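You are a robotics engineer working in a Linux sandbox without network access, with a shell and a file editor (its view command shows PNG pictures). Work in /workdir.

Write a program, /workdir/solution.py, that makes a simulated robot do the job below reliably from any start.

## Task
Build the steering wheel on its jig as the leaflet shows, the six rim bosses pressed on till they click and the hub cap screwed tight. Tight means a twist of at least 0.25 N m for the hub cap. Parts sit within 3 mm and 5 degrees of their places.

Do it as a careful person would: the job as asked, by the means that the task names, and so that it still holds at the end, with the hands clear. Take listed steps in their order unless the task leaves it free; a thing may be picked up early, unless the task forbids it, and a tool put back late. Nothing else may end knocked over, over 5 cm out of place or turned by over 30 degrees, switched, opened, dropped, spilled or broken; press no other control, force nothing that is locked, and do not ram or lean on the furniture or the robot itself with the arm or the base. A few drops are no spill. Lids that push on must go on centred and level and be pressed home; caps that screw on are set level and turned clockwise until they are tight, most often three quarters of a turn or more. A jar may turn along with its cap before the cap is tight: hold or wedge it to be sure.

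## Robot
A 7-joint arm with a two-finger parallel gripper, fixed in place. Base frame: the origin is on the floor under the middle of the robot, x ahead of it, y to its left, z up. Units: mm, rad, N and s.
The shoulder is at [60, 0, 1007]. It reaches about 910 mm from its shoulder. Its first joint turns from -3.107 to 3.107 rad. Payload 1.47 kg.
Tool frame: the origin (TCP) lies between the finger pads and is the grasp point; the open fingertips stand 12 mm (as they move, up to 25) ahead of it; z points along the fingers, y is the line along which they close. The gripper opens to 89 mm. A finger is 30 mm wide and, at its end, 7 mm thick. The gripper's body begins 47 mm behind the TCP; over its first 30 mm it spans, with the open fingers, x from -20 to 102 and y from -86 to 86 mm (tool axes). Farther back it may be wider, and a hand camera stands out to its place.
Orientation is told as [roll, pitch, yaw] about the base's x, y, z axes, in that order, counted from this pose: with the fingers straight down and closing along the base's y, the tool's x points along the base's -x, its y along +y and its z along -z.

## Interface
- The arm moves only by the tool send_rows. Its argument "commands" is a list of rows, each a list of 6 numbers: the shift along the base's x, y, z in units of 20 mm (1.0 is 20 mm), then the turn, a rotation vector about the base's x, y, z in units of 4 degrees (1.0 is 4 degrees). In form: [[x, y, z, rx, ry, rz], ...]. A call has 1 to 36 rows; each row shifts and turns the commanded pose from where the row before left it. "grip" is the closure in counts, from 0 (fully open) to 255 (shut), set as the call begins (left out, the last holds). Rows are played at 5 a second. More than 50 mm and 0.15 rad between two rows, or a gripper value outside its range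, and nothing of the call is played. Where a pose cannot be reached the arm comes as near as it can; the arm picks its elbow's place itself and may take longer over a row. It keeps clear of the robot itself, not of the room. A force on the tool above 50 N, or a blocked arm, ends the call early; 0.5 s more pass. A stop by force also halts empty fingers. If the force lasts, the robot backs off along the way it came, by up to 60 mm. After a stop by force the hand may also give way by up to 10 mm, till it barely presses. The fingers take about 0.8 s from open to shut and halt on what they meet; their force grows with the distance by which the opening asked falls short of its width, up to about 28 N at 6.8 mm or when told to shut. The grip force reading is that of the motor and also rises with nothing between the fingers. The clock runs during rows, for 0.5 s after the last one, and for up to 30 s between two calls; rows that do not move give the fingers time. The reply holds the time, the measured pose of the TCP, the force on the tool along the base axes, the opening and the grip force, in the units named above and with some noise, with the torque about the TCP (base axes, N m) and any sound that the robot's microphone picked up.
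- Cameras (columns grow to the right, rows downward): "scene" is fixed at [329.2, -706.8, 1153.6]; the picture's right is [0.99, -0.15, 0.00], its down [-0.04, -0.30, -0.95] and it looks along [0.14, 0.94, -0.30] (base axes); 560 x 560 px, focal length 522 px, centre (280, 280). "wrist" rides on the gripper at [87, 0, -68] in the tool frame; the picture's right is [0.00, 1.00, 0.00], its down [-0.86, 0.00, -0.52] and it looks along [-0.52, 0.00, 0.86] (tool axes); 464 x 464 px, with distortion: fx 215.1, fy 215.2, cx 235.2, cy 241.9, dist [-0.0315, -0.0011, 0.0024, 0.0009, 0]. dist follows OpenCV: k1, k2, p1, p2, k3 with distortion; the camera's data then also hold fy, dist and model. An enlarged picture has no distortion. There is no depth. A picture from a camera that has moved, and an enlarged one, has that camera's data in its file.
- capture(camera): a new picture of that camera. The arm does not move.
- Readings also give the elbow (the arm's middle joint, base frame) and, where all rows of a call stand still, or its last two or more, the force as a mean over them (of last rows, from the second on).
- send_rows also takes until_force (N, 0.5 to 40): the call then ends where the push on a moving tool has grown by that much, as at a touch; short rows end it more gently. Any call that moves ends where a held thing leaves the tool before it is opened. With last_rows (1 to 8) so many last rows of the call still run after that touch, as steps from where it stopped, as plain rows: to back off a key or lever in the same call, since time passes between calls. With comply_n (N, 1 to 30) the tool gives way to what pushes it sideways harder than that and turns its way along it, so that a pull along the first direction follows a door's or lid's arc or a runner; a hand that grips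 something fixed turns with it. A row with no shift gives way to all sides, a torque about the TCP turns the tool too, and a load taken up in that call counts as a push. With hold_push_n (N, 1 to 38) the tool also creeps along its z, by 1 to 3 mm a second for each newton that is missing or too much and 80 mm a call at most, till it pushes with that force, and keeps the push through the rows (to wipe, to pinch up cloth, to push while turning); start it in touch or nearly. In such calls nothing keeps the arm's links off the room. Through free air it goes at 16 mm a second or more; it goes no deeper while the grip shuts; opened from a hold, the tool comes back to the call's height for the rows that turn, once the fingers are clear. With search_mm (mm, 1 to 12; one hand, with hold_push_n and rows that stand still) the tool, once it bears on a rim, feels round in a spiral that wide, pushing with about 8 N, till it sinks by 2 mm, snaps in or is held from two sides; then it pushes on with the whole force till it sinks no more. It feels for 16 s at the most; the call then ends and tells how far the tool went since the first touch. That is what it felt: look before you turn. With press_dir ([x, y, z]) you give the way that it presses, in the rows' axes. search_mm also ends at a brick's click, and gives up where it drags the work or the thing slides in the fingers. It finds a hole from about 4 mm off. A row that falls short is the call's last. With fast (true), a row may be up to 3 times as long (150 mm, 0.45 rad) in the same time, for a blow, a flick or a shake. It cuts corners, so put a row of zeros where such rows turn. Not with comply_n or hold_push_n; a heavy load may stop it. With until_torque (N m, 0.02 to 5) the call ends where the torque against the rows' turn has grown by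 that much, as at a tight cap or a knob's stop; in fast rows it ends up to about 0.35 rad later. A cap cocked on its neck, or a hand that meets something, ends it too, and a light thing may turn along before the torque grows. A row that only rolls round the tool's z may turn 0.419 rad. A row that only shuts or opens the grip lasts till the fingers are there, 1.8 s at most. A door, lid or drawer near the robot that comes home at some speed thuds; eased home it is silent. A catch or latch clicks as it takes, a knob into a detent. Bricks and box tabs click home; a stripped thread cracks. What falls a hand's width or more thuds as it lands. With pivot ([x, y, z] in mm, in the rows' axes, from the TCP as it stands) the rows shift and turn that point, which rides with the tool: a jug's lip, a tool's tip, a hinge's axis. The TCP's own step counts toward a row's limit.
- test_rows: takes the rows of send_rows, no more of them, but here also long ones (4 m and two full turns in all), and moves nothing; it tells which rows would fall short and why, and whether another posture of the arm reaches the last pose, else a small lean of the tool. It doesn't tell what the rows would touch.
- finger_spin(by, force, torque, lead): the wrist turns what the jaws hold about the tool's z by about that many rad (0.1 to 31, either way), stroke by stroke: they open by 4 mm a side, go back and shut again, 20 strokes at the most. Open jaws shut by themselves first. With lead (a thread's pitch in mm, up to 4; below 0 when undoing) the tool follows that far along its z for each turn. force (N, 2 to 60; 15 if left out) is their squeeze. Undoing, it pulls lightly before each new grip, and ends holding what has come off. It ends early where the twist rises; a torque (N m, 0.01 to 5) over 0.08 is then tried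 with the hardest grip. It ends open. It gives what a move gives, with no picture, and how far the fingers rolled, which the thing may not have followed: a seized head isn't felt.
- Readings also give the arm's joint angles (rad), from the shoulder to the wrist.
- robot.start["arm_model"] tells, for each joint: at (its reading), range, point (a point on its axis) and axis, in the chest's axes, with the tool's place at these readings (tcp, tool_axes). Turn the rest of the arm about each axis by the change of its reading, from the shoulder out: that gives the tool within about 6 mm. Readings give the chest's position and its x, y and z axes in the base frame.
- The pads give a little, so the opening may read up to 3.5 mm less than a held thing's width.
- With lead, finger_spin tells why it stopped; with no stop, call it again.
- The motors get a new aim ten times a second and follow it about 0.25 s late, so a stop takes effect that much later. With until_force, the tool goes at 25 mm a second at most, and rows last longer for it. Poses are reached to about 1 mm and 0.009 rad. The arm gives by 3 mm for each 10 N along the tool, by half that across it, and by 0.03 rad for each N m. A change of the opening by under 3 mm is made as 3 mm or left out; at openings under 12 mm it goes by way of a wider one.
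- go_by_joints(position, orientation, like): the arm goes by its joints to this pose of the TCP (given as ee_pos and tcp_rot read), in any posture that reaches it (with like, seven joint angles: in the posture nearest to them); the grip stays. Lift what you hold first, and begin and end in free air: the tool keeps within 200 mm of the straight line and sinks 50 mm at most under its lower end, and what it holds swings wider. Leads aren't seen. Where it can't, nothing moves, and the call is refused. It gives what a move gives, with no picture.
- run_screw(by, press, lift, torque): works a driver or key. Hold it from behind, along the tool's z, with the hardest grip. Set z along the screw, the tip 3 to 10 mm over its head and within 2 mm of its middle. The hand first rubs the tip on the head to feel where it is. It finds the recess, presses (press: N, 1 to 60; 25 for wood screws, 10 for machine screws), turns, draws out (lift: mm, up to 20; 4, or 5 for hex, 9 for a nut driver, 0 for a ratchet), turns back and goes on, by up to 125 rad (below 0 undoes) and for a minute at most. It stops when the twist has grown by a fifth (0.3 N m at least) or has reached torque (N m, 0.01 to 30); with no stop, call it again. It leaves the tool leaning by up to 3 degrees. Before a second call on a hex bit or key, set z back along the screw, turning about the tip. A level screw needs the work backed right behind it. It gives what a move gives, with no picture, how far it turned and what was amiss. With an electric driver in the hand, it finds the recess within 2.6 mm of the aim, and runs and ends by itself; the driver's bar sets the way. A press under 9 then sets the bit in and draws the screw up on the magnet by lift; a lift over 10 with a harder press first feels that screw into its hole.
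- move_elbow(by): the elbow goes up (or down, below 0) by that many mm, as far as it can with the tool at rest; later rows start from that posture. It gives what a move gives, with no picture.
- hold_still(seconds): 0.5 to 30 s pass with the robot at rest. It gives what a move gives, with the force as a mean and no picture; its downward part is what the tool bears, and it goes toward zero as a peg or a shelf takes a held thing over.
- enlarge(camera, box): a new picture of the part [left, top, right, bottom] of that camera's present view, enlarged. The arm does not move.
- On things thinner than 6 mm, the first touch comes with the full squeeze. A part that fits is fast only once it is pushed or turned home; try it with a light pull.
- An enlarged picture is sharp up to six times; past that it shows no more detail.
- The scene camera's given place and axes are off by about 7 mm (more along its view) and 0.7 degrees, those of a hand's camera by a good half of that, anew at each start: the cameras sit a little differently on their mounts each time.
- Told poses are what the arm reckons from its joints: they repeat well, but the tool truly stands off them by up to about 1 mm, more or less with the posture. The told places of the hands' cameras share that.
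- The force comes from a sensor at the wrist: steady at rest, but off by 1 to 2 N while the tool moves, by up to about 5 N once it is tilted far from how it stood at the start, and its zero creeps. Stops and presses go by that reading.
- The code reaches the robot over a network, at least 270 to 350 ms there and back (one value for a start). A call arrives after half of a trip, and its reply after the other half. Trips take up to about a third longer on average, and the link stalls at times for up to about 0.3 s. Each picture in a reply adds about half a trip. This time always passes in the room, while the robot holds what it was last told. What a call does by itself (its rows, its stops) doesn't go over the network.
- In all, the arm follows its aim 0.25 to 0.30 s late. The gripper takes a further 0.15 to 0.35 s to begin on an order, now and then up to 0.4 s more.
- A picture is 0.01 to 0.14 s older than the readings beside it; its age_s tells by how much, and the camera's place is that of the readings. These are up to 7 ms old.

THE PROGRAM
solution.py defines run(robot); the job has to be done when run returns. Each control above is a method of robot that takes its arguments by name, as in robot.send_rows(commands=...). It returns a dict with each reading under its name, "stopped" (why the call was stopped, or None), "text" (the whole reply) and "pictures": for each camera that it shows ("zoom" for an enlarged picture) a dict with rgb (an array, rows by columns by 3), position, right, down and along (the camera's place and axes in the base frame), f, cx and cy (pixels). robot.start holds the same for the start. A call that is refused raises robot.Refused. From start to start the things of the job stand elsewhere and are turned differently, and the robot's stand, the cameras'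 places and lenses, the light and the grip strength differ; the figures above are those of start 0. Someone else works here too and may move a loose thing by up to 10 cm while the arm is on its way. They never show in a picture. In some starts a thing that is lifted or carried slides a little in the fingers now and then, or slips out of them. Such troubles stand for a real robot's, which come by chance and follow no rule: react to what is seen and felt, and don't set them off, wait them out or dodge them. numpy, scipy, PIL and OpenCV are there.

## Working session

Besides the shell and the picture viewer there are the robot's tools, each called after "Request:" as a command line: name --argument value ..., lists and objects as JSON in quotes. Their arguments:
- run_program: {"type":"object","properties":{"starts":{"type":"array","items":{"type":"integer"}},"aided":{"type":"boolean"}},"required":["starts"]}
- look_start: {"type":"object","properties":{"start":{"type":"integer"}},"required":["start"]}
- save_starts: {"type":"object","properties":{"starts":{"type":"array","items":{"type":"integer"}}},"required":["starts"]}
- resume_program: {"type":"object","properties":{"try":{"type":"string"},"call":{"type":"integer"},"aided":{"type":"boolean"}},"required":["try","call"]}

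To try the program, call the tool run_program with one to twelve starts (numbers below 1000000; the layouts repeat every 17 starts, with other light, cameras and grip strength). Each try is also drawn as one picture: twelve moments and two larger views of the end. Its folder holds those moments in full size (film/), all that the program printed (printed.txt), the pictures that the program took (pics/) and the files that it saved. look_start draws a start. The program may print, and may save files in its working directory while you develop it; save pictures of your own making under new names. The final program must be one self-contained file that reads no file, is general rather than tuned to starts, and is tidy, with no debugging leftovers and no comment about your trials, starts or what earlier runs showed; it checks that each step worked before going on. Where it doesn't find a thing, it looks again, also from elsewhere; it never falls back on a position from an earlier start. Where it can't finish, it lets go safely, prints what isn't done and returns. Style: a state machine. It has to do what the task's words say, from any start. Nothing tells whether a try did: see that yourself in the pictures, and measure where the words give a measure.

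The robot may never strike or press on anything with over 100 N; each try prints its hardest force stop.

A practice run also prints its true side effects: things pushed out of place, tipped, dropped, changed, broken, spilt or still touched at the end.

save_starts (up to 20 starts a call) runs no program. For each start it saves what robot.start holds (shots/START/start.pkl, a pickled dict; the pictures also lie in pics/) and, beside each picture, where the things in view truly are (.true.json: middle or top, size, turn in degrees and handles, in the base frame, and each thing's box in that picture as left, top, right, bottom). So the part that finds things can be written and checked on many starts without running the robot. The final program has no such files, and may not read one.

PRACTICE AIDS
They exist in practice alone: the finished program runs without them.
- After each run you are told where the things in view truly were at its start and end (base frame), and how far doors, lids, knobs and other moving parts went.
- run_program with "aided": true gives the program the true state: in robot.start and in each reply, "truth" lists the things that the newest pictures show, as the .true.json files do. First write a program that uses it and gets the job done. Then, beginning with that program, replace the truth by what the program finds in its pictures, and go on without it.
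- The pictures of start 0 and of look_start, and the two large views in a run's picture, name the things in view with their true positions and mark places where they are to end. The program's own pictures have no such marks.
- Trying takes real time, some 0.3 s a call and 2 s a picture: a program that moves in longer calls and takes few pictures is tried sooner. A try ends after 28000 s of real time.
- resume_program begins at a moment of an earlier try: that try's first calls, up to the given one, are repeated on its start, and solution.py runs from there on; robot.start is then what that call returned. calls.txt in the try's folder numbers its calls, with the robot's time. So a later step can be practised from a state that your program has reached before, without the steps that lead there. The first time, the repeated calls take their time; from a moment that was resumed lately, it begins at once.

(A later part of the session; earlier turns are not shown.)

```bash
cd /workdir/dev; cat p0_head.py p3_view.py p4_kinds.py
```

```text
"""Builds the ship's steering wheel on its jig: spokes, rim segments, rim bosses, hub cap.

Every thing is described by a small 3D model whose edges are fitted to the hand camera's pictures.
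A state machine takes one part at a time from the bench to its seat and checks each step.
Units are mm, rad, N and s; poses are 4 x 4 matrices in the base frame.
"""
from dataclasses import dataclass, field
from enum import Enum, auto
from functools import cached_property, lru_cache
from itertools import islice

import cv2
import numpy as np
from scipy.spatial import ConvexHull
from scipy.spatial.transform import Rotation

PI = np.pi
SIXTH = PI / 3
X, Y, Z = np.eye(3)

BENCH_GUESS = 740.0     # a workbench's height, for the first look only; it is then felt
PLATE_TOP = 12.0        # the jig's plate over the bench
SHOULDER = np.array([60.0, 0.0, 1007.0])


# ---------------------------------------------------------------- poses

def pose(place=(0, 0, 0), turn=(0, 0, 0)):
    """The pose with this place and this rotation vector."""
    result = np.eye(4)
    result[:3, :3] = Rotation.from_rotvec(np.array(turn, float)).as_matrix()
    result[:3, 3] = place
    return result


def yawed(angle):
    return pose(turn=Z * angle)


def shifted(frame, shift):
    """The frame moved along the base's axes."""
    return pose(shift) @ frame


def turned_about(point, turn):
    return pose(point, turn) @ pose(-point)


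def inverse(frame):
    result = np.eye(4)
    result[:3, :3] = frame[:3, :3].T
    result[:3, 3] = -frame[:3, :3].T @ frame[:3, 3]
    return result


def apply(frame, points):
    return np.asarray(points, float) @ frame[:3, :3].T + frame[:3, 3]


def turn_between(start, end):
    """The rotation vector, in base axes, that turns one frame into the other."""
    return Rotation.from_matrix(end[:3, :3] @ start[:3, :3].T).as_rotvec()


def heading(frame):
    return np.arctan2(frame[1, 0], frame[0, 0])


def lean(frame):
    """The angle between the frame's z and the vertical line."""
    return np.arccos(min(1.0, abs(frame[2, 2])))


def wrap(angle, period=2 * PI):
    return (angle + period / 2) % period - period / 2


def unit(vectors):
    return vectors / np.maximum(np.linalg.norm(vectors, axis=-1, keepdims=True), 1e-9)


def length(vector):
    return float(np.linalg.norm(vector))


def padded(points, margin):
    """The points, each also moved by the margin to four sides."""
    return np.vstack([points + margin * way for way in (X, -X, Y, -Y)])
# ---------------------------------------------------------------- pictures and fitting

class View:
    """A picture with its camera; 'told' is the camera's pose as the robot reckons it."""

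    def __init__(self, picture):
        axes = Rotation.from_matrix(np.array([picture[k] for k in ("right", "down", "along")], float).T)
        self.told = pose(picture["position"], axes.as_rotvec())
        self.focal = float(picture["f"])
        self.centre = np.array([picture["cx"], picture["cy"]], float) - 0.5
        self.rgb = np.asarray(picture["rgb"])[..., :3]
        self.smooth = cv2.GaussianBlur(self.rgb.astype(np.float32), (0, 0), 0.9)
        self.camera, self.tool, self.hand = self.told, None, None

    def pixels(self, seen):
        """The pixels of points given in the camera's frame."""
        return seen[..., :2] / np.maximum(seen[..., 2:], 1.0) * self.focal + self.centre

    def project(self, points):
        return self.pixels(apply(inverse(self.camera), points))

    def inside(self, pixels, margin=0):
        return ((pixels >= margin) & (pixels <= np.array(self.rgb.shape[1::-1]) - 1 - margin)).all(-1)

    def on_level(self, pixels, height):
        """Where the rays through these pixels meet a level plane."""
        pixels = np.atleast_2d(pixels)
        rays = np.c_[(pixels - self.centre) / self.focal, np.ones(len(pixels))] @ self.camera[:3, :3].T
        return self.camera[:3, 3] + rays * ((height - self.camera[2, 3]) / np.minimum(rays[:, 2:], -1e-3))

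    def colours(self, pixels):
        flat = pixels.reshape(len(pixels), -1, 2).astype(np.float32)
        found = cv2.remap(self.smooth, flat[..., 0], flat[..., 1], cv2.INTER_LINEAR, borderMode=cv2.BORDER_REPLICATE)
        return found.reshape(*pixels.shape[:-1], 3)

    @cached_property
    def classes(self):
        """How much each pixel looks like each material, from 0 to 1. The grey bench sets the white."""
        level = np.log(self.smooth + 6)
        tint = level[..., ::2] - level[..., 1:2]
        light = np.percentile(level[..., 1], 80)
        bright = tint[(level[..., 1] >= light - 0.15) & (abs(tint).max(2) < 0.2)]
        white = np.zeros(2)
        for width in (0.3, 0.08, 0.08, 0.08):
            near = bright[np.linalg.norm(bright - white, axis=1) < width]
            white = np.median(near, axis=0) if len(near) else white
        red, blue = np.moveaxis(tint - white, 2, 0)
        margins = {"wood": ((red + 0.75 * blue) / 0.08, (red - 0.08) / 0.1),
                   "brass": ((-0.5 * blue - red - 0.02) / 0.05, (-blue - 0.15) / 0.1),
                   "green": ((-red - 0.2 * blue - 0.02) / 0.06, (0.06 - blue) / 0.06, (blue + 0.3) / 0.1),
                   "tan": ((red - 0.05) / 0.05, (-blue - red) / 0.04),
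                   "grey": ((0.16 - np.hypot(red, blue)) / 0.06, (level[..., 1] - light + 0.75) / 0.15)}
        return {name: np.clip(np.min(each, axis=0), 0, 1) for name, each in margins.items()}

    def shows(self, material, points):
        pixels = self.project(points)
        seen = self.inside(pixels)
        columns, rows = np.moveaxis((pixels * seen[..., None] + 0.5).astype(int), -1, 0)
        return self.classes[material][rows, columns] * seen

    def contrast(self, pixels, normals, reach):
        """Edge strength at steps along each normal: (steps, strength, plain slope). Hue counts over shade."""
        steps = np.arange(-np.ceil(reach) - 1.5, np.ceil(reach) + 1.6, 0.5)
        line = pixels[:, None] + normals[:, None] * steps[:, None]
        side = normals[:, None, ::-1] * (1.5, -1.5)
        colour = (self.colours(line - side) + self.colours(line) + self.colours(line + side)) / 3
        change, level = colour[:, 4:] - colour[:, :-4], colour[:, 2:-2].mean(2, keepdims=True) + 14
        hue = unit(colour[:, 2:-2] + 4)
        shade = (change * hue).sum(2, keepdims=True)
        slope = np.sqrt(((change - shade * hue) ** 2).sum(2) + 0.15 * shade[..., 0] ** 2)
        return steps[2:-2], slope / level[..., 0], np.linalg.norm(change, axis=2)


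EDGE_STRENGTH = 0.035


@dataclass
class Sight:
    """One shape in one view. 'relation' gives its pose in the camera's frame for the fit's unknowns."""
    view: View
    shape: Shape
    relation: object
    covers: list = field(default_factory=list)
    weight: float = 1.0

    def trace(self, unknowns):
        """Chooses the edge points that can be seen; covers are (shape, pose in the base frame, margin)."""
        relation = self.relation(unknowns)
        eye = inverse(relation)[:3, 3]
        points, tangents, keep = self.shape.outline(eye)
        seen = apply(relation, points)
        keep &= (seen[:, 2] > 20) & self.view.inside(self.view.pixels(seen), 4)
        keep &= abs((unit(points - eye) * tangents).sum(1)) < 0.93
        keep[keep] = ~self.shape.hides(points[keep], eye, -0.25)
        for shape, frame, margin in self.covers:
            into = inverse(frame) @ self.view.camera
            keep[keep] = ~shape.hides(apply(into, seen[keep]), into[:3, 3], margin)
        self.kept, self.points, self.tangents = keep, points[keep], tangents[keep]

    def place(self, unknowns):
        """Pixels, normals and pixels per mm of the traced points."""
        relation = self.relation(unknowns)
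        seen = apply(relation, self.points)
        pixels = self.view.pixels(seen)
        along = unit(self.view.pixels(apply(relation, self.points + 0.1 * self.tangents)) - pixels)
        return pixels, along[:, ::-1] * (1, -1), self.view.focal / np.maximum(seen[:, 2], 1.0)

    def match(self, unknowns, reach):
        """Finds the picture's edge within so many mm of each traced point."""
        pixels, self.normals, self.scale = self.place(unknowns)
        self.found, self.trust = pixels, np.zeros(len(pixels))
        if not len(pixels):
            return
        span = np.clip(reach * self.scale, 2.0, 45.0)[:, None]
        steps, strength, slope = self.view.contrast(pixels, self.normals, span.max())
        peak = np.zeros(slope.shape, bool)
        peak[:, 1:-1] = (slope[:, 1:-1] >= slope[:, :-2]) & (slope[:, 1:-1] > slope[:, 2:])
        peak &= (abs(steps) <= span) & (strength > EDGE_STRENGTH)
        merit = peak * np.sqrt(np.minimum(strength, 0.4)) * np.exp(-0.7 * (steps / span) ** 2)
        rows, best = np.arange(len(pixels)), np.clip(merit.argmax(1), 1, len(steps) - 2)
        before, at, after = (slope[rows, best + k] for k in (-1, 0, 1))
        offset = steps[best] + 0.25 * np.clip((before - after) / np.minimum(before - 2 * at + after, -1e-6), -1, 1)
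        self.found = pixels + self.normals * offset[:, None]
        self.trust = (merit[rows, best] > 0) * np.minimum(strength[rows, best] / 0.12, 1.0)

    def misses(self, unknowns):
        """How far, in mm, each traced point lies off the edge that was found for it."""
        pixels = self.view.pixels(apply(self.relation(unknowns), self.points))
        return ((pixels - self.found) * self.normals).sum(1) / self.scale

    def support(self, unknowns):
        """The share of the traced points that lie on an edge of the picture."""
        near = abs(self.misses(unknowns)) < np.maximum(0.6, 1.0 / self.scale)
        return float((near & (self.trust > 0)).sum() / max(len(near), 20))


def fit(sights, spread, reaches, start=None):
    """Robust least squares over the sights' edges. 'spread' tells how far each unknown may lie from zero."""
    spread = np.array(spread, float)
    unknowns = np.zeros(len(spread)) if start is None else np.array(start, float)
    for reach in reaches:
        for sight in sights:
            sight.trace(unknowns)
            sight.match(unknowns, reach)
        trust = np.concatenate([sight.trust * sight.weight for sight in sights])
        limit = np.concatenate([np.maximum(0.3 * reach, 0.5 / sight.scale) for sight in sights])

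        def misses(values):
            return np.concatenate([sight.misses(values) for sight in sights])

        base = misses(unknowns)
        slopes = np.array([misses(unknowns + 1e-3 * row) - base for row in np.diag(spread)]).T * 1e3
        step = np.zeros(len(spread))
        for _ in range(6):
            weights = trust / (1 + ((base + slopes @ step) / limit) ** 2) ** 2
            normal = slopes.T @ (slopes * weights[:, None]) + np.eye(len(spread))
            step = -np.linalg.solve(normal, slopes.T @ (weights * base) + unknowns / spread)
        unknowns = unknowns + step * spread
    return unknowns


def refine(views, shape, frame, about, spread, reaches, covers):
    """Fits a shape's pose by shifts and turns in the frame 'about'; gives the pose and its least support."""
    local = inverse(about) @ frame
    sights = [Sight(view, shape, lambda x, camera=inverse(view.camera) @ about: camera @ pose(x[:3], x[3:]) @ local,
                    [view.hand, *covers]) for view in views]
    x = fit(sights, spread, reaches)
    return about @ pose(x[:3], x[3:]) @ local, min(sight.support(x) for sight in sights)


@dataclass
class Pattern:
    """Where a thing shows which material: probes are (material, weight, points), and the first point is the anchor."""
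    probes: list
    turns: np.ndarray
    cell: float = 4.0

    def spot(self, view, level, least=0.55):
        """The poses on a level plane at which the view shows this pattern, with their scores, the best first."""
        material, anchor = self.probes[0][0], np.array(self.probes[0][2][0], float)
        rows, columns = np.nonzero(view.classes[material] > 0.4)
        seeds = view.on_level(np.c_[columns, rows], level + anchor[2])
        seeds = seeds[np.linalg.norm((seeds - SHOULDER)[:, :2], axis=1) < 1000]
        seeds = seeds[np.unique(np.round(seeds / self.cell), axis=0, return_index=True)[1]]
        scores = np.zeros((len(self.turns), len(seeds)))
        for score, turn in zip(scores, self.turns):
            alive = np.arange(len(seeds))
            for index, (material, weight, points) in enumerate(self.probes):
                spots = seeds[alive, None] + apply(yawed(turn), points - anchor)
                score[alive] += weight * view.shows(material, spots).mean(1)
                alive = alive[score[alive] + sum(max(w, 0) for _, w, _ in self.probes[index + 1:]) >= least]
        found = []
        while scores.size and scores.max() >= least and len(found) < 80:
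            best = scores.max()
            turn, seed = np.unravel_index(scores.argmax(), scores.shape)
            change = wrap(self.turns - self.turns[turn])
            alike, near = abs(change) < 0.5, np.linalg.norm(seeds - seeds[seed], axis=1) < 6 * self.cell
            peak = np.maximum(scores[np.ix_(alike, near)] - best + 0.08, 0)
            place = np.average(seeds[near], 0, peak.sum(0))
            angle = self.turns[turn] + np.average(change[alike], 0, peak.sum(1))
            found.append((best, pose(place, Z * angle) @ pose(-anchor)))
            scores[np.ix_(abs(change) < 0.8, near)] = 0
        return found


def oval(left, up, width, height):
    return [on_leaflet(left + width * x, up + height * y) for x, y, _ in ring(1, 0, 12, 0.26)]


ALL_ROUND = np.radians(np.arange(0, 360, 5))
JIG_PATTERN = Pattern([
    ("green", 0.5, ring(108, 17, 6) + ring(109, 17, 6, 0.09) + ring(109, 17, 6, -0.09)),
    ("tan", 0.5, ring(75, 12, 6, 0.3) + ring(125, 12, 6, SIXTH / 2)),
    ("tan", -0.5, ring(185, 6, 12))], ALL_ROUND, cell=6.0)
LEAFLET_PATTERN = Pattern([
    ("brass", 0.4, [on_leaflet(left + step, up) for left, up in ((27, 70), (156, 62), (-123, 60)) for step in (0, 9, -9)]),
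    ("wood", 0.6, oval(24, 68, 51, 37) + oval(-124, 60, 39, 39)),
    ("wood", -0.6, oval(24, 68, 80, 62) + oval(-124, 60, 68, 66))], np.radians(np.arange(0, 360, 2)), cell=3.0)


# ---------------------------------------------------------------- the parts

@dataclass
class Site:
    """Where a part is gripped: the point of contact, the line of closing, and how low the fingertips go."""
    point: tuple
    angles: tuple
    width: float
    tip_height: float
    floor: float = 1.3
    cost: float = 0.0


@dataclass(eq=False)
class Kind:
    """A kind of part. It is fitted by its first site and 'entry' deep; 'doubts' are moves that change its looks little."""
    name: str
    shape: Shape
    pattern: Pattern
    sites: list
    seats: list
    entry: float
    proud: float = 0.0
    round: bool = False
    doubts: tuple = ()

    @cached_property
    def middle(self):
        return (self.shape.hull.min(0) + self.shape.hull.max(0)) / 2

    @cached_property
    def size(self):
        return float(np.linalg.norm(self.shape.hull - self.middle, axis=1).max())


ACROSS, ALONG = (PI / 2, -PI / 2), (0.0, PI)
SPOKE = Kind(
    "spoke", spoke_shape(),
    Pattern([("wood", 0.65, [(x, 0, 12) for x in (98, 24, 42, 60, 68, 78, 90, 117, 130, 150, 160, 167)]),
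             ("wood", 0.35, [(x, y, 8) for x in (99, 115) for y in (19, -19)]),
             ("wood", -1.0, [(x, y, 10) for x in (30, 55, 76, 138, 160) for y in (24, -24)]
              + [(4, 0, 10), (186, 0, 10), (107, 40, 4), (107, -40, 4)])], ALL_ROUND),
    [Site((68.5, 0, 10.1), ACROSS, 16.4, 3.0), Site((33, 0, 16), ACROSS, 18.0, 3.0, cost=0.3),
     Site((155, 0, 10.1), ACROSS, 18.2, 3.0, cost=3.0)],
    [pose(Z * 18, Z * k * SIXTH) for k in range(6)], entry=13.0,
    doubts=tuple(pose(X * shift) for shift in (4, -4)))
SEGMENT = Kind(
    "rim segment", segment_shape(),
    Pattern([("wood", 1.0, [(108, 0, 12)] + [(*polar(r, a), 12) for r in (100, 116) for a in (-0.4, -0.2, 0, 0.2, 0.4)]),
             ("wood", -1.0, [(*polar(r, a), 10) for r in (78, 138) for a in (-0.35, 0, 0.35)]
              + [(*polar(108, a), 12) for a in (-0.62, 0.62)])], ALL_ROUND),
    [Site((*polar(107.4, a), 16), (a, a + PI), 29.2, 4.0, cost=4 * abs(a)) for a in (0.0, 0.18, -0.18, 0.34, -0.34)],
    [pose(Z * 18, Z * (k + 0.5) * SIXTH) for k in range(6)], entry=11.0,
    doubts=tuple(yawed(turn) for turn in (0.04, -0.04, 0.08, -0.08)))
BOSS = Kind(
    "rim boss", boss_shape(),
    Pattern([("brass", 1.0, [(0, 0, 7)] + ring(7, 7, 6)), ("brass", -1.0, ring(25, 5, 8))], np.zeros(1), cell=2.5),
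    [Site((0, 0, 7), tuple(np.arange(24) * PI / 12), 27.0, 1.5)],
    [pose((*polar(108, k * SIXTH), 38)) for k in range(6)], entry=6.0, proud=2.0, round=True)
CAP = Kind(
    "hub cap", cap_shape(),
    Pattern([("brass", 0.2, [(0, 0, 18)] + ring(8, 18, 4)), ("tan", 0.8, ring(24, 3, 6) + ring(38, 2, 10)),
             ("tan", -0.8, ring(60, 2, 12))], np.zeros(1)),
    [Site((0, 0, 12), tuple((np.arange(6) + 0.5) * SIXTH), 31.2, 5.5, floor=3.5)],
    [pose(Z * 38)], entry=13.0, proud=7.0, round=True, doubts=tuple(yawed(turn) for turn in (0.25, 0.5, -0.25)))
KINDS = (SPOKE, SEGMENT, BOSS, CAP)


@dataclass(eq=False)
class Part:
    kind: Kind
    pose: np.ndarray

    @property
    def middle(self):
        return apply(self.pose, self.kind.middle)

    @property
    def hull(self):
        return apply(self.pose, self.kind.shape.hull)


LYING = (10, 10, 1e-3, 1e-5, 1e-5, 0.2)         # how freely a pose is fitted: shifts, then turns
ANYHOW = (5, 5, 5, 0.1, 0.1, 0.1)
IN_HAND = (4, 1.5, 4, 0.08, 0.15, 0.05)
IN_PLACE = (1.5, 1.5, 1e-3, 1e-5, 1e-5, 0.005)
COARSE, FINE = (8, 5, 3, 2, 1.2, 0.8), (3, 2, 1.2, 0.8)
POOR_FIT, FAIR_FIT, GOOD_FIT, SURE_FIT = 0.45, 0.6, 0.78, 0.9


def locate(views, kind, guesses, about, spread, covers=()):
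    """The part's pose that fits the views best, and its support. The first guess wins where others are no better."""
    def improved(best, frame, reaches):
        other = refine(views, kind.shape, frame, about, spread, reaches, covers)
        return other if other[1] > best[1] + 0.02 else best

    best = refine(views, kind.shape, guesses[0], about, spread, FINE[1:], covers)
    for count, guess in enumerate(guesses):
        if best[1] < (GOOD_FIT if count else SURE_FIT):
            best = improved(best, guess, COARSE[1:] if count else COARSE)
    for doubt in kind.doubts:
        if 0.35 < best[1] < SURE_FIT:
            best = improved(best, best[0] @ doubt, FINE)
    return best
```

```bash
cd /workdir/dev; cat p9_debug.py; cat p1_shape.py p2_models.py
```

```text
# ================================================================ DEVELOPMENT HOOKS
import sys as _sys, time as _time, pickle as _pickle, traceback as _tb
np.set_printoptions(suppress=True, precision=2, linewidth=200)
_N = {"call": 0, "fit": 0, "t0": _time.time(), "clock": 0, "state": ""}
_call0, _refine0, _fit0 = Arm.call, refine, fit
_LAST = {}


def _call(self, name, **k):
    r = _call0(self, name, **k)
    _N["call"] += 1
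    _N["clock"] = r.get("clock", _N["clock"])
    if name not in ("enlarge", "capture"):
        opts = {a: b for a, b in k.items() if a not in ("commands", "like", "orientation", "position")}
        extra = [l for l in r["text"].split("\n") if not l.startswith(("chest", "elbow", "joint", "clock", "ee_pos", "tcp_rot", "wrist_force", "moment", "opening", "finger_force", "mean force"))]
        print(f"   #{_N['call']} t{_N['clock']:.0f} {name[:5]} {len(k.get('commands', []))} {opts} p{np.array(r['ee_pos'])} F{np.array(r['wrist_force'])} Mz{r['moment'][2]} op{r['opening']} q7 {r['joint angles'][6]} {' | '.join(extra)[:400].replace('the force on the tool changed by as much as was asked; the commanded pose now lies on the row', 'TOUCH').replace("'s line, as far along as the tool got", "")}")
    return r


def _fit(sights, spread, reaches, start=None):
    x = _fit0(sights, spread, reaches, start)
    _LAST["s"], _LAST["x"] = sights, x
    if len(x) > 6:
        print("   calib", np.round(x, 4).tolist(), [round(s.support(x), 2) for s in sights])
    return x


def _draw(name, f, sup, x, sights, note=""):
    _N["fit"] += 1
    print(f"   fit{_N['fit']} {name} sup {sup:.2f} n{len(sights[0].points)} {note} at{f[:3, 3]} h{np.degrees(heading(f)):.0f} up{f[2, 2]:.3f}")
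    ims = []
    for s in sights:
        im = np.clip((s.view.rgb / 255.0) ** 0.75 * 255, 0, 255).astype(np.uint8)
        if len(s.points):
            px, m = s.place(x)[0], abs(s.misses(x))
            for p, t, e, sc in zip(px, s.trust, m, s.scale):
                cv2.circle(im, tuple(np.round(p * 16).astype(int).tolist()), 12, (0, 255, 0) if t > 0 and e < max(0.6, 1 / sc) else (255, 0, 255), -1, cv2.LINE_AA, 4)
        cv2.putText(im, f"{_N['fit']} {_N['state']} {sup:.2f}", (4, 16), 0, 0.55, (255, 255, 0), 2)
        ims.append(im)
    cv2.imwrite(f"fit{_N['fit']:04d}.jpg", np.hstack(ims)[..., ::-1])


def _refine(views, shape, frame, about, spread, reaches, covers):
    f, sup = _refine0(views, shape, frame, about, spread, reaches, covers)
    x = _LAST["x"]
    if any(k.shape is shape for k in KINDS):
        _LAST.setdefault("tries", []).append((f, sup, x, _LAST["s"]))
    else:
        _draw("wheel", f, sup, x, _LAST["s"], f"d{x[:3]} r{np.degrees(x[3:])}")
    return f, sup


_locate0 = locate


def locate(views, kind, guesses, about, spread, covers=()):
    _LAST["tries"] = []
    f, sup = _locate0(views, kind, guesses, about, spread, covers)
    i = next(i for i, t in enumerate(_LAST["tries"]) if t[0] is f)
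    d = inverse(about) @ f @ inverse(guesses[0]) @ about
    _draw(kind.name.split()[-1], f, sup, *_LAST["tries"][i][2:], f"try{i}/{len(_LAST['tries'])} d{d[:3, 3]} r{np.degrees(turn_between(np.eye(4), d))}")
    return f, sup


_move0 = Arm.move


def _move(self, *a, **k):
    _move0(self, *a, **k)


Arm.call, refine, fit, Arm.move = _call, _refine, _fit, _move


class _P(_pickle.Pickler):
    def persistent_id(self, o):
        if isinstance(o, Kind):
            return ("kind", KINDS.index(o))
        if o is _LAST.get("robot"):
            return ("robot", 0)
        if isinstance(o, type) and o.__name__ in ("Part", "Grasp", "Seat", "Bench", "Arm", "View", "Shape", "Site"):
            return ("class", o.__name__)
        if isinstance(o, State):
            return ("state", o.name)

    def reducer_override(self, o):
        if type(o).__name__ in ("Part", "Grasp", "Seat", "Bench", "Arm", "View", "Shape", "Site"):
            return object.__new__, (type(o),), o.__dict__
        return NotImplemented


class _U(_pickle.Unpickler):
    def persistent_load(self, p):
        return {"kind": lambda: KINDS[p[1]], "robot": lambda: _LAST["robot"], "class": lambda: globals()[p[1]], "state": lambda: State[p[1]]}[p[0]]()


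def _save(self, name):
    import gzip
    _LAST["robot"] = self.arm.robot
    lens = self.arm.lens
    lens.rgb, lens.smooth = np.zeros_like(lens.rgb), None
    lens.__dict__.pop("classes", None)
    with gzip.open(f"ck{_N['call']:04d}_{name}.pk", "wb", 1) as f:
        _P(f).dump((self.__dict__, _N["call"], _N["fit"]))


def _resume(robot, path):
    import gzip
    _LAST["robot"] = robot
    b = Builder.__new__(Builder)
    try:
        b.__init__(type("R", (), {"start": _pickle.load(open("/workdir/shots/0/start.pkl", "rb"))}))
    except Exception:
        _tb.print_exc(file=_sys.stdout)
    d, _N["call"], _N["fit"] = _U(gzip.open(path)).load()
    for key in ("arm", "bench"):
        for a, v in getattr(b, key).__dict__.items():
            d[key].__dict__.setdefault(a, v)
    b.__dict__.update(d)
    return b, State[path.split("_")[-1][:-3].upper()]


def _wrap_state(name):
    inner = getattr(Builder, name)

    def outer(self):
        _N["state"] = name
        g = self.grasp
        info = ""
        if name == "look":
            info = f"{g.part.kind.name} at {g.part.middle} r{radius_of(g.part.middle):.0f} fetch {self.fetching} lean {np.degrees(lean(g.tool)):.0f} twist {station_of(g.tool)[3]:.2f} open {g.opening} site {apply(inverse(g.part.pose) @ g.tool, Z * fingertip(g.site.width))}"
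        if name == "insert":
            info = f"seat {self.seat.index} twist {station_of(self.arm.tool)[3]:.2f}"
        if name in ("choose", "grip", "carry", "insert", "press", "tighten", "park", "recover", "check"):
            _save(self, name)
        print(f"== {name} real {_time.time() - _N['t0']:.0f} {info}")
        try:
            return inner(self)
        except Setback:
            raise
        except Exception:
            _tb.print_exc(file=_sys.stdout)
            raise
    setattr(Builder, name, outer)


for _s in State:
    if _s is not State.DONE:
        _wrap_state(_s.name.lower())
# ---------------------------------------------------------------- models

class Shape:
    """A rigid thing: points along its edges, its turned surfaces, and convex solids that fill it."""

    PLANES = 16

    def __init__(self, step=2.0):
        self.step = step
        self.edges = np.zeros((0, 6))
        self.turned = np.zeros((0, 8))
        self.planes = np.zeros((0, self.PLANES, 4))
        self.spheres = np.zeros((0, 4))
        self.corners = []

    def count(self, distance):
        return max(1, int(round(distance / self.step)))

    def line(self, *points):
        for start, end in zip(np.array(points[:-1], float), np.array(points[1:], float)):
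            n = self.count(length(end - start))
            along = start + np.outer((np.arange(n) + 0.5) / n, end - start)
            self.edges = np.vstack([self.edges, np.c_[along, np.tile(unit(end - start), (n, 1))]])

    def arc(self, centre, radius, start=0.0, end=2 * PI):
        n = max(self.count(radius * (end - start)), int(2.5 * (end - start)))
        angle = start + (np.arange(n) + 0.5) / n * (end - start)
        outward = np.c_[np.cos(angle), np.sin(angle), np.zeros(n)]
        self.edges = np.vstack([self.edges, np.c_[centre + radius * outward, np.cross(Z, outward)]])

    def solid(self, corners):
        corners = np.array(corners, float)
        planes = ConvexHull(corners).equations
        planes = planes[np.unique(np.round(planes, 3) + 0.0, axis=0, return_index=True)[1]]
        middle = corners.mean(0)
        self.planes = np.vstack([self.planes, np.resize(planes, (1, self.PLANES, 4))])
        self.spheres = np.vstack([self.spheres, [*middle, np.linalg.norm(corners - middle, axis=1).max()]])
        self.corners.append(corners)

    def prism(self, outline, bottom, top, edges=True):
        self.solid([(x, y, z) for x, y in outline for z in (bottom, top)])
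        if edges:
            for z in (bottom, top):
                self.line(*[(x, y, z) for x, y in [*outline, outline[0]]])
            for x, y in outline:
                self.line((x, y, bottom), (x, y, top))

    def box(self, xs, ys, zs, edges=True):
        self.prism([(xs[0], ys[0]), (xs[1], ys[0]), (xs[1], ys[1]), (xs[0], ys[1])], *zs, edges)

    def lathe(self, origin, axis, profile, edges=True):
        """A turned body; the profile lists (distance along the axis, radius)."""
        angle = np.arange(14) * 2 * PI / 14
        circle = np.outer(np.cos(angle), Y) + np.outer(np.sin(angle), np.cross(axis, Y))
        for (t0, r0), (t1, r1) in zip(profile[:-1], profile[1:]):
            self.solid(np.vstack([origin + axis * t0 + circle * r0, origin + axis * t1 + circle * r1]))
            if edges:
                n = self.count(t1 - t0)
                part = (np.arange(n) + 0.5) / n
                rows = np.c_[origin + np.outer(t0 + part * (t1 - t0), axis), np.tile(axis, (n, 1)),
                             r0 + part * (r1 - r0), np.full(n, (r1 - r0) / (t1 - t0))]
                self.turned = np.vstack([self.turned, rows])

    def peg(self, place, radius, bottom, top):
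        """An upright pin with a tapered tip."""
        origin = np.array([*place, 0.0])
        self.lathe(origin, Z, [(bottom, radius), (top - 1.8, radius), (top, 1.8)])
        self.arc(origin + Z * bottom, radius)
        self.arc(origin + Z * top, 1.8)

    def add(self, other, frame):
        """Takes over another shape, placed at this frame."""
        rotation = frame[:3, :3].T
        edges, turned = other.edges.copy(), other.turned.copy()
        planes, spheres = other.planes.copy(), other.spheres.copy()
        for rows in (edges, turned):
            rows[:, :3], rows[:, 3:6] = apply(frame, rows[:, :3]), rows[:, 3:6] @ rotation
        planes[..., :3] = planes[..., :3] @ rotation
        planes[..., 3] -= planes[..., :3] @ frame[:3, 3]
        spheres[:, :3] = apply(frame, spheres[:, :3])
        self.edges, self.turned = np.vstack([self.edges, edges]), np.vstack([self.turned, turned])
        self.planes, self.spheres = np.vstack([self.planes, planes]), np.vstack([self.spheres, spheres])
        self.corners += [apply(frame, corners) for corners in other.corners]

    def outline(self, eye):
        """Edge points and their directions as seen from the eye, and which of them exist from there."""
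        centre, axis, radius, slope = self.turned[:, :3], self.turned[:, 3:6], self.turned[:, 6:7], self.turned[:, 7:]
        height = ((eye - centre) * axis).sum(1, keepdims=True)
        across = eye - centre - height * axis
        cos = (radius + slope * height) / np.maximum(np.linalg.norm(across, axis=1, keepdims=True), 1e-6)
        sin = np.sqrt(np.clip(1 - cos ** 2, 0, 1))
        points, tangents = [self.edges[:, :3]], [self.edges[:, 3:]]
        for side in (1, -1):
            outward = cos * unit(across) + side * sin * np.cross(axis, unit(across))
            points.append(centre + radius * outward)
            tangents.append(unit(axis + slope * outward))
        exists = np.r_[np.ones(len(self.edges), bool), np.tile(abs(cos[:, 0]) < 0.95, 2)]
        return np.vstack(points), np.vstack(tangents), exists

    def hides(self, points, eye, grow):
        """Which points have this shape, grown by so many mm, between them and the eye."""
        rays = eye - points
        offset = self.spheres[None, :, :3] - points[:, None]
        along = np.maximum(np.einsum("nsk,nk->ns", offset, unit(rays)), 0)
        point, solid = np.nonzero((offset ** 2).sum(2) - along ** 2 < (self.spheres[:, 3] + 2 * max(grow, 0)) ** 2)
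        planes = self.planes[solid]
        outside = np.einsum("mpk,mk->mp", planes[..., :3], points[point]) + planes[..., 3] - grow
        rate = np.einsum("mpk,mk->mp", planes[..., :3], rays[point])
        cross = -outside / np.where(abs(rate) < 1e-9, 1e-9, rate)
        enter = np.where(rate <= -1e-9, cross, 0).max(1, initial=0)
        leave = np.where(rate > -1e-9, cross, 1).min(1, initial=1)
        hidden = np.zeros(len(points), bool)
        hidden[point[enter < leave]] = True
        return hidden

    def clearance(self, points, enough=30.0):
        """How far, at least, the nearest of the points lies outside the shape."""
        apart = np.linalg.norm(points[:, None] - self.spheres[:, :3], axis=2) - self.spheres[:, 3]
        point, solid = np.nonzero(apart < enough)
        planes = self.planes[solid]
        outside = np.einsum("mpk,mk->mp", planes[..., :3], points[point]) + planes[..., 3]
        return float(np.maximum(outside.max(1), apart[point, solid]).min(initial=enough))

    @cached_property
    def skin(self):
        """Points all over the finished shape."""
        centre, axis, radius = self.turned[:, :3], self.turned[:, 3:6], self.turned[:, 6:7]
        rings = [centre + radius * (np.cos(a) * Y + np.sin(a) * np.cross(axis, Y)) for a in np.arange(12) * PI / 6]
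        return np.vstack([self.edges[:, :3], *rings, *self.corners])

    @cached_property
    def hull(self):
        corners = np.vstack(self.corners)
        return corners[ConvexHull(corners).vertices]


def polar(radius, angle):
    return radius * np.cos(angle), radius * np.sin(angle)


def ring(radius, height, count, start=0.0):
    return [(*polar(radius, start + 2 * PI * k / count), height) for k in range(count)]




def spoke_shape():
    """x runs from the wheel's centre along the spoke; z is 0 under it."""
    shape = Shape()
    shape.box((19.9, 47.4), (-9, 9), (0.3, 19.7))
    shape.arc((33, 0, 20), 4.1)
    shape.box((94, 121.7), (-7, 7), (7.8, 19.5))
    for side in (1, -1):
        ends = []
        for radius in (94.2, 121.9):
            angles = sorted(side * np.arcsin(y / radius) for y in (7, 24.9))
            shape.arc(Z * 0.3, radius, *angles)
            shape.arc(Z * 7.8, radius, *angles)
            ends.append((np.sqrt(radius ** 2 - 24.9 ** 2), side * 24.9))
        shape.line((*ends[0], 0.3), (*ends[1], 0.3), (*ends[1], 7.8), (*ends[0], 7.8), (*ends[0], 0.3))
        shape.prism([(94.2, 0), (121.9, 0), ends[1], ends[0]], 0, 7.8, edges=False)
        shape.peg((106.9, side * 16.45), 2.95, 7.8, 18.1)
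    shape.peg((108, 0), 3, 20, 26)
    axis = Z * 10.1
    shape.lathe(axis, X, [(48, 7), (51, 8), (54, 5.9)], edges=False)
    shape.lathe(axis, X, [(54, 5.9), (58, 7.4), (62, 8), (66, 8.2), (72, 7.85), (78, 7), (85, 5.6)])
    shape.lathe(axis, X, [(85, 5.6), (88, 7), (94, 6)], edges=False)
    shape.lathe(axis, X, [(122, 5.8), (136, 5.7), (143, 7.4), (150, 8.7), (158, 9.1), (164, 8.3), (169, 5.8), (172, 2.5)])
    return shape


def segment_shape():
    """The origin is the wheel's centre, and x runs through the segment's middle."""
    shape = Shape()

    def half_angles(gap, inset=0):
        return {radius: SIXTH / 2 - np.arcsin((gap + inset) / radius) for radius in (94 + inset, 122 - inset)}

    upper, lower = half_angles(7.6), half_angles(25.9)
    for halves, z in ((half_angles(7.6, 1), 20), (upper, 19), (upper, 9), (lower, 1.2)):
        for radius, half in halves.items():
            shape.arc(Z * z, radius, -half, half)
        for side in (1, -1):
            shape.line(*[(*polar(radius, side * half), z) for radius, half in halves.items()])
    cuts = np.linspace(-1, 1, 7)
    for halves, bottom, top in ((upper, 8.5, 19.5), (lower, 0.5, 8.5)):
        for pair in zip(cuts[:-1], cuts[1:]):
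            corners = [polar(radius, cut * half) for radius, half in halves.items() for cut in pair]
            shape.prism(corners, bottom, top, edges=False)
        for corner in [polar(radius, side * half) for radius, half in halves.items() for side in (1, -1)]:
            shape.line((*corner, bottom + 0.5), (*corner, top - 0.5))
    for side in (1, -1):
        shape.arc((*polar(108, side * 0.3713), 20), 4.55)
        shape.arc((*polar(108, side * 0.3713), 19), 3.6)
    return shape


def boss_shape():
    shape = Shape(step=1.5)
    shape.lathe(Z * 0, Z, [(0, 13.5), (7.8, 13.5), (10.3, 11.5), (12, 4)])
    for z, radius in ((0, 13.5), (7.8, 13.5), (10.3, 11.5)):
        shape.arc(Z * z, radius)
    return shape


def cap_shape():
    shape = Shape()
    shape.lathe(Z * 0, Z, [(0, 46.3), (2.15, 46.3)], edges=False)
    shape.arc(Z * 0, 46.3)
    shape.arc(Z * 2.15, 45.8)
    shape.prism([polar(18, k * SIXTH) for k in range(6)], 3.7, 15.1)
    shape.line(*[(*polar(16.8, k * SIXTH), 16.15) for k in range(7)])
    shape.arc(Z * 16.15, 13.9)
    shape.lathe(Z * 0, Z, [(17, 13.9), (20, 12.6), (23, 9.5), (25.7, 4)])
    return shape


def jig_shape():
    """The plate with the hub; the origin is on the bench, and x runs along a spoke's seat."""
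    shape, sector = Shape(step=3.0), Shape(step=2.5)
    shape.lathe(Z * 0, Z, [(0, 141), (PLATE_TOP, 141)], edges=False)
    shape.arc(Z * PLATE_TOP, 141)
    shape.lathe(Z * 0, Z, [(PLATE_TOP, 47.1), (17.6, 47.1)], edges=False)
    shape.arc(Z * PLATE_TOP, 47.1)
    shape.prism([polar(20.1, (k + 0.5) * SIXTH) for k in range(6)], 17.6, 30.9, edges=False)
    shape.lathe(Z * 0, Z, [(30.9, 15), (37.5, 15)])
    shape.arc(Z * 37.5, 15)
    shape.lathe(Z * 0, Z, [(37.5, 5.8), (49.9, 5.8), (50.9, 4.9)])
    shape.arc(Z * 50.9, 4.9)
    sector.box((98, 118.1), (-18.1, 18.1), (PLATE_TOP, 17.6))
    for side in (1, -1):
        sector.box((126.7, 135.6), (side * 6.8, side * 15), (PLATE_TOP, 27.9))
        sector.box((127.7, 134.6), (side * 7.8, side * 14), (PLATE_TOP, 30.4), edges=False)
    sector.line((43.55, -10.5, 30.9), (17.4, -10.5, 30.9), (17.4, 10.5, 30.9), (43.55, 10.5, 30.9))
    slot = np.arcsin(10.5 / 44.8)
    sector.arc(Z * 30.9, 44.8, slot, SIXTH - slot)
    wedge = [polar(21, SIXTH / 2)] + [polar(44.8, angle) for angle in (slot, SIXTH / 2, SIXTH - slot)]
    sector.prism(wedge, 17.6, 30.9, edges=False)
    sector.peg((33, 0), 2.9, 17.6, 28.9)
    sector.arc((*polar(72.05, SIXTH / 2), PLATE_TOP + 0.2), 3.7)
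    for k in range(6):
        shape.add(sector, yawed(k * SIXTH))
    return shape


def on_leaflet(left, up):
    """A point of the leaflet's face; the origin is the middle of its foot, and x runs toward its back."""
    return up * np.sin(0.53), left, up * np.cos(0.53)


def leaflet_shape():
    """The leaning leaflet with the room behind it, where its stand is."""
    shape = Shape(step=8.0)
    face = [on_leaflet(left, up) for left, up in ((216, 0), (216, 305), (-216, 305), (-216, 0))]
    shape.line(*face, face[0])
    shape.solid(face + [(200, left, 0) for left in (216, -216)])
    return shape


def fingertip(opening):
    """How far the fingertips stand ahead of the TCP."""
    return np.sqrt(55 ** 2 - (opening / 2 - 8.93) ** 2) - 30.04


@lru_cache(maxsize=None)
def hand_shape(opening):
    """The gripper in the tool frame, for an opening in whole mm."""
    shape, tip, half = Shape(step=6.0), fingertip(opening), opening / 2
    for side in (1, -1):
        shape.box((-15, 15), (side * half, side * (half + 6.5)), (tip - 38, tip))
        shape.box((-9.5, 9.5), (side * (half + 6.5), side * (half + 13)), (tip - 38, tip - 7))
    shape.step = 25.0
    for side in (1, -1):
        knuckle = [(x, side * y) for x, y in ((-15, half), (15, half), (19, half + 34), (-19, half + 34))]
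        shape.prism(knuckle, tip - 56, tip - 38)
        shape.box((-20, 20), (side * half, side * (half + 42)), (-77, tip - 56))
    shape.box((-38, 38), (-62, 62), (-190, -62))
    return shape


@lru_cache(maxsize=None)
def hand_points(opening):
    """Points on the gripper, its camera and the box on its back."""
    fittings = Shape(step=20.0)
    fittings.box((55, 104), (-30, 30), (-105, -47))
    fittings.box((-80, -38), (-30, 30), (-175, -115))
    return np.vstack([hand_shape(opening).skin, fittings.skin])


JIG, LEAFLET = jig_shape(), leaflet_shape()
```

```bash
cd /workdir/runs; ls | tail -12; for s in 1 4 7; do echo "--- $s"; grep -n -m1 -B22 "isn't seen on its seat" 017_start$s/printed.txt | cut -c1-230; done
```

```text
016_start1
016_start2
016_start3
016_start4
017_start1
017_start2
017_start3
017_start4
017_start5
017_start6
017_start7
017_start8
--- 1
389-   #273 t459 send_ 3 {'grip': 126} p[ 315.7 -181.5  798.8] F[-0.1  0.7 -0.1] Mz-0.02 op44.8 q7 -0.803 
390-   fit142 segment sup 0.93 n330 try0/1 d[ 0.27  0.21 -0.  ] r[ 0.   -0.    0.04] at[ 341.05 -284.9   740.37] h103 up1.000
391-   #275 t462 send_ 8 {'until_force': 6} p[ 316.  -181.1  768.9] F[-0.2  0.6 -0.2] Mz-0.02 op44.8 q7 -0.827 
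392-   #276 t465 send_ 1 {'grip': 254} p[ 316.  -181.2  769.2] F[-0.1  0.5 -0.1] Mz-0.02 op29.0 q7 -0.827 
393-   #277 t466 send_ 4 {} p[ 315.6 -181.1  801.8] F[-0.3  0.7 -0.6] Mz-0.03 op29.0 q7 -0.799 
394-== carry real 619 
395-   fit143 segment sup 0.95 n240 try0/1 d[ 1.21 -0.44  0.62] r[ 0.    0.1  -0.42] at[ 341.14 -284.94  772.59] h104 up1.000
396-   #279 t470 send_ 12 {} p[489.8 144.2 828.8] F[-0.1  0.6 -0.6] Mz-0.01 op29.0 q7 0.89 
397-== insert real 625 seat 0 twist -0.85
398-   fit144 segment sup 0.95 n241 try0/1 d[0.02 0.04 0.09] r[-0.34  0.07 -0.02] at[437.79  49.21 800.55] h61 up1.000
399-   fit145 wheel sup 0.80 n735 d[ 1.59 -0.76  0.  ] r[ 0.   -0.    0.02] at[441.02  48.89 740.37] h31 up1.000
400-   #281 t473 send_ 4 {} p[492.  142.2 802.8] F[ 0.   0.5 -0.4] Mz-0.01 op29.0 q7 0.909 
401-   fit146 segment sup 0.92 n241 try0/1 d[ 0.13 -0.09 -0.21] r[0.47 0.1  0.  ] at[440.64  48.31 772.78] h61 up1.000
402-   fit147 wheel sup 0.84 n442 d[ 1.85 -0.85 -0.  ] r[ 0.   -0.    0.05] at[441.32  48.78 740.37] h31 up1.000
403-   #283 t475 send_ 2 {} p[492.2 142.3 803. ] F[-0.4  0.5 -0.5] Mz-0.01 op29.0 q7 0.915 
404-   #284 t478 send_ 13 {'until_force': 10} p[492.5 142.3 787.3] F[-1.  -1.1  6.6] Mz0.01 op29.0 q7 0.932 
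405-gap -0.09615173860015602
406-   #285 t480 send_ 1 {'grip': 131} p[492.4 142.3 787.2] F[-0.4  0.5 -0.1] Mz-0.01 op43.8 q7 0.93 
407-   #286 t482 send_ 3 {} p[491.6 142.2 853.6] F[-0.4  0.5 -0.5] Mz-0.01 op43.8 q7 0.873 
408-== check real 649 
409-   #287 t484 send_ 1 {'grip': 1} p[491.6 142.2 854.3] F[-0.2  0.4 -0.3] Mz-0.02 op88.9 q7 0.873 
410-   fit148 segment sup 0.89 n326 try1/6 d[ 3.51 -3.15  2.76] r[ 0.11 -0.57 -0.91] at[441.57  47.34 760.45] h60 up1.000
411:CHECK: the rim segment isn't seen on its seat
--- 4
418-   fit161 segment sup 0.95 n227 try1/2 d[-1.27 -0.14  0.14] r[-0.39  0.04 -1.07] at[ 687.51 -225.63  772.92] h133 up1.000
419-   #288 t462 send_ 12 {} p[494.7 244.4 828.7] F[ 0.1  0.1 -0.2] Mz-0.01 op29.2 q7 0.845 
420-== insert real 610 seat 5 twist -1.03
421-   fit162 segment sup 0.96 n226 try0/1 d[-0.06 -0.04  0.12] r[-0.19 -0.07  0.01] at[443.1  151.27 800.26] h61 up1.000
422-   fit163 wheel sup 0.86 n707 d[ 1.71 -0.68 -0.  ] r[ 0.   -0.    0.04] at[443.43 150.3  740.47] h91 up1.000
423-   #290 t465 send_ 4 {} p[496.2 243.4 802.4] F[-0.3  0.3 -0.1] Mz-0.02 op29.2 q7 0.813 
424-   fit164 segment sup 0.96 n227 try0/1 d[ 0.08 -0.07 -0.16] r[ 0.51  0.06 -0.02] at[445.17 150.25 772.13] h61 up1.000
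425-   fit165 wheel sup 0.85 n394 d[ 1.47 -0.95 -0.  ] r[0.   0.   0.03] at[443.19 150.04 740.47] h91 up1.000
426-   #292 t466 send_ 2 {} p[496.3 243.6 802.3] F[-0.2  0.2 -0.1] Mz-0.02 op29.2 q7 0.812 
427-   fit166 segment sup 0.98 n227 try0/1 d[-0.02 -0.    0.02] r[ 0.02 -0.01 -0.01] at[444.75 150.32 773.03] h61 up1.000
428-   fit167 wheel sup 0.84 n395 d[ 1.31 -0.8   0.  ] r[-0.    0.    0.03] at[443.02 150.19 740.47] h91 up1.000
429-   #294 t468 send_ 2 {} p[496.2 243.5 802.2] F[-0.1  0.3 -0.2] Mz-0.02 op29.2 q7 0.812 
430-   fit168 segment sup 0.97 n227 try0/1 d[ 0.01  0.   -0.01] r[-0.01  0.01 -0.01] at[444.77 150.33 773.04] h61 up1.000
431-   fit169 wheel sup 0.82 n397 d[ 1.36 -0.8   0.  ] r[0.   0.   0.02] at[443.06 150.19 740.47] h91 up1.000
432-   #296 t470 send_ 2 {} p[496.2 243.5 802.2] F[-0.1  0.3 -0.2] Mz-0.02 op29.2 q7 0.812 
433-   #297 t474 send_ 13 {'until_force': 10} p[496.4 243.3 786.9] F[-1.6  0.2  5.6] Mz-0.06 op29.2 q7 0.796 
434-gap -0.2050651566748911
435-   #298 t476 send_ 1 {'grip': 131} p[496.3 243.2 786.9] F[-0.1  0.   0.2] Mz-0.02 op43.7 q7 0.798 
436-   #299 t477 send_ 3 {} p[495.4 243.  853.7] F[-0.1  0.1  0.1] Mz-0.03 op43.7 q7 0.883 
437-== check real 636 
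438-   #300 t479 send_ 1 {'grip': 1} p[495.7 243.1 853.5] F[-0.1  0.2 -0.1] Mz-0.01 op88.8 q7 0.881 
439-   fit170 segment sup 0.84 n317 try1/6 d[ 5.24 -2.18  3.08] r[ 0.4  -0.75 -0.41] at[446.39 149.27 760.26] h61 up1.000
440:CHECK: the rim segment isn't seen on its seat
--- 7
333-   #217 t333 send_ 1 {'grip': 254} p[ 647.8 -304.5  768. ] F[ 0.1 -0.1  0.4] Mz0.0 op29.3 q7 -2.161 
334-   #218 t335 send_ 4 {} p[ 647.9 -304.5  801.3] F[-0.1 -0.2 -0.3] Mz-0.01 op29.3 q7 -2.154 
335-== carry real 456 
336-   fit154 segment sup 0.97 n226 try0/1 d[-0.45 -0.11  1.01] r[ 0.29  0.28 -0.78] at[ 755.64 -301.9   772.3 ] h-179 up1.000
337-   #220 t340 send_ 18 {} p[494.3  -6.5 827.4] F[-0.3 -0.3 -0.1] Mz0.0 op29.3 q7 0.429 
338-== insert real 465 seat 0 twist -0.51
339-   fit155 segment sup 0.92 n224 try0/1 d[-0.18  0.06  0.32] r[-0.82 -0.22  0.06] at[ 442.11 -100.18  800.79] h61 up1.000
340-   fit156 wheel sup 0.87 n676 d[ 0.94 -0.27  0.  ] r[ 0.    0.   -0.13] at[ 441.25 -100.03  740.07] h30 up1.000
341-   #222 t342 send_ 4 {} p[495.4  -7.8 801.7] F[-0.2 -0.2 -0.1] Mz0.0 op29.3 q7 0.367 
342-   fit157 segment sup 0.96 n226 try0/1 d[ 0.19 -0.13 -0.34] r[0.96 0.14 0.01] at[ 443.49 -100.89  771.86] h61 up1.000
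343-   fit158 wheel sup 0.82 n394 d[ 0.93 -0.56  0.  ] r[ 0.    0.   -0.05] at[ 441.37 -100.4   740.07] h30 up1.000
344-   #224 t344 send_ 2 {} p[494.5  -7.2 801.6] F[-0.1 -0.1 -0.2] Mz0.0 op29.3 q7 0.391 
345-   fit159 segment sup 0.96 n226 try0/1 d[ 0.02 -0.01 -0.01] r[ 0.16  0.03 -0.01] at[ 442.48 -100.82  773.52] h61 up1.000
346-   fit160 wheel sup 0.86 n410 d[ 0.98 -0.57 -0.  ] r[ 0.    0.   -0.05] at[ 441.42 -100.41  740.07] h30 up1.000
347-   #226 t346 send_ 2 {} p[494.4  -7.2 801.5] F[0.  0.  0.1] Mz0.0 op29.3 q7 0.391 
348-   #227 t350 send_ 13 {'until_force': 10} p[495.6  -7.2 786.3] F[-0.1 -0.1  0.9] Mz0.0 op29.3 q7 0.339 stopped in row 13: TOUCH
349-gap -0.18112188741156388
350-   #228 t352 send_ 1 {'grip': 131} p[495.6  -7.2 786.2] F[-0.3 -0.2  0.2] Mz0.0 op43.7 q7 0.339 
351-   #229 t353 send_ 3 {} p[495.3  -7.8 856.4] F[0.1 0.2 0. ] Mz-0.01 op43.7 q7 0.482 
352-== check real 486 
353-   #230 t355 send_ 1 {'grip': 1} p[495.5  -7.8 856.2] F[0. 0. 0.] Mz-0.01 op88.3 q7 0.48 
354-   fit161 segment sup 0.85 n324 try1/6 d[ 3.69 -1.56  2.64] r[-0.4  -1.56 -0.01] at[ 444.47 -101.5   759.97] h61 up1.000
355:CHECK: the rim segment isn't seen on its seat
```

```bash
cd /workdir/runs; for s in 1 2 3 4 5 6 7 8; do echo "--- $s"; grep -nE "left the tool|^[A-Z_]+:" 017_start$s/printed.txt | cut -c1-150 | awk '{k=$0; sub(/^[0-9]+:/,"",k); if (c[k]++<4) print}' | head -24; done
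```

```text
--- 1
161:LOOK: the spoke isn't where it was
201:LOOK: the spoke isn't where it was
349:GRIP: the rim segment has been moved
411:CHECK: the rim segment isn't seen on its seat
534:INSERT: a move fell short: None
537:RECOVER: a move fell short: None
547:INSERT: a move fell short: None
550:RECOVER: a move fell short: None
560:INSERT: a move fell short: None
589:INSERT: a move fell short: None
592:RECOVER: a move fell short: None
605:RECOVER: a move fell short: None
--- 2
163:INSERT: the spoke stays 9.2 mm over its seat
185:INSERT: the spoke stays 7.6 mm over its seat
207:INSERT: the spoke stays 5.2 mm over its seat
312:INSERT: the spoke stays 9.2 mm over its seat
--- 3
387:   #272 t445 send_ 4 {} p[559.9 -17.4 800.7] F[-0.1  0.2  0.2] Mz-0.01 op0.0 q7 -1.283 stopped in row 4: the held thing left the tool; the command
388:GRIP: a move fell short: stopped in row 4: the held thing left the tool; the commanded pose is now the measured one
593:   #415 t686 send_ 4 {} p[667.3 185.2 798.3] F[-0.4  0.5  0.2] Mz-0.02 op0.0 q7 0.047 stopped in row 4: the held thing left the tool; the commande
594:GRIP: a move fell short: stopped in row 4: the held thing left the tool; the commanded pose is now the measured one
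748:INSERT: the hub cap has slid in the hand
--- 4
187:INSERT: the spoke has slid in the hand
397:   #272 t436 send_ 4 {} p[ 335.8 -398.8  801.8] F[ 0.   0.  -0.2] Mz0.0 op0.0 q7 0.571 stopped in row 4: the held thing left the tool; the command
398:GRIP: a move fell short: stopped in row 4: the held thing left the tool; the commanded pose is now the measured one
440:CHECK: the rim segment isn't seen on its seat
564:INSERT: a move fell short: None
567:RECOVER: a move fell short: None
577:INSERT: a move fell short: None
580:RECOVER: a move fell short: None
590:INSERT: a move fell short: None
619:INSERT: a move fell short: None
622:RECOVER: a move fell short: None
645:RECOVER: a move fell short: None
--- 5
204:LOOK: the spoke isn't where it was
251:   #175 t264 send_ 14 {} p[196.1 493.2 827.1] F[-0.3  0.6  0.2] Mz-0.03 op0.0 q7 0.049 stopped in row 5: the held thing left the tool; the command
252:CARRY: a move fell short: stopped in row 5: the held thing left the tool; the commanded pose is now the measured one
567:LOOK: the rim boss isn't where it was
764:INSERT: the hub cap has slid in the hand
775:INSERT: the hub cap has slid in the hand
786:INSERT: the hub cap has slid in the hand
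--- 6
124:   #88 t127 send_ 18 {} p[538.5 300.1 827.8] F[ 0.2  0.3 -0.1] Mz0.0 op0.0 q7 0.674 stopped in row 8: the held thing left the tool; the commanded 
125:CARRY: a move fell short: stopped in row 8: the held thing left the tool; the commanded pose is now the measured one
671:   #465 t720 send_ 5 {} p[ 576.7 -369.2  801. ] F[0.7 0.1 0.1] Mz-0.05 op0.0 q7 -0.154 stopped in row 5: the held thing left the tool; the command
672:PARK: a move fell short: stopped in row 5: the held thing left the tool; the commanded pose is now the measured one
750:   #522 t810 send_ 4 {} p[ 554.9 -391.8  799.6] F[0.6 0.2 0.2] Mz0.0 op0.0 q7 -0.091 stopped in row 4: the held thing left the tool; the commanded
751:GRIP: a move fell short: stopped in row 4: the held thing left the tool; the commanded pose is now the measured one
805:LOOK: the hub cap isn't where it was
827:INSERT: the hub cap has slid in the hand
--- 7
197:GRIP: the spoke has been moved
355:CHECK: the rim segment isn't seen on its seat
501:INSERT: a move fell short: None
504:RECOVER: a move fell short: None
514:INSERT: a move fell short: None
517:RECOVER: a move fell short: None
530:INSERT: a move fell short: None
533:RECOVER: a move fell short: None
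562:INSERT: a move fell short: None
575:RECOVER: a move fell short: None
--- 8
143:INSERT: the spoke stays 5.4 mm over its seat
200:GRIP: the spoke has been moved
367:INSERT: the rim segment stays 3.7 mm over its seat
```

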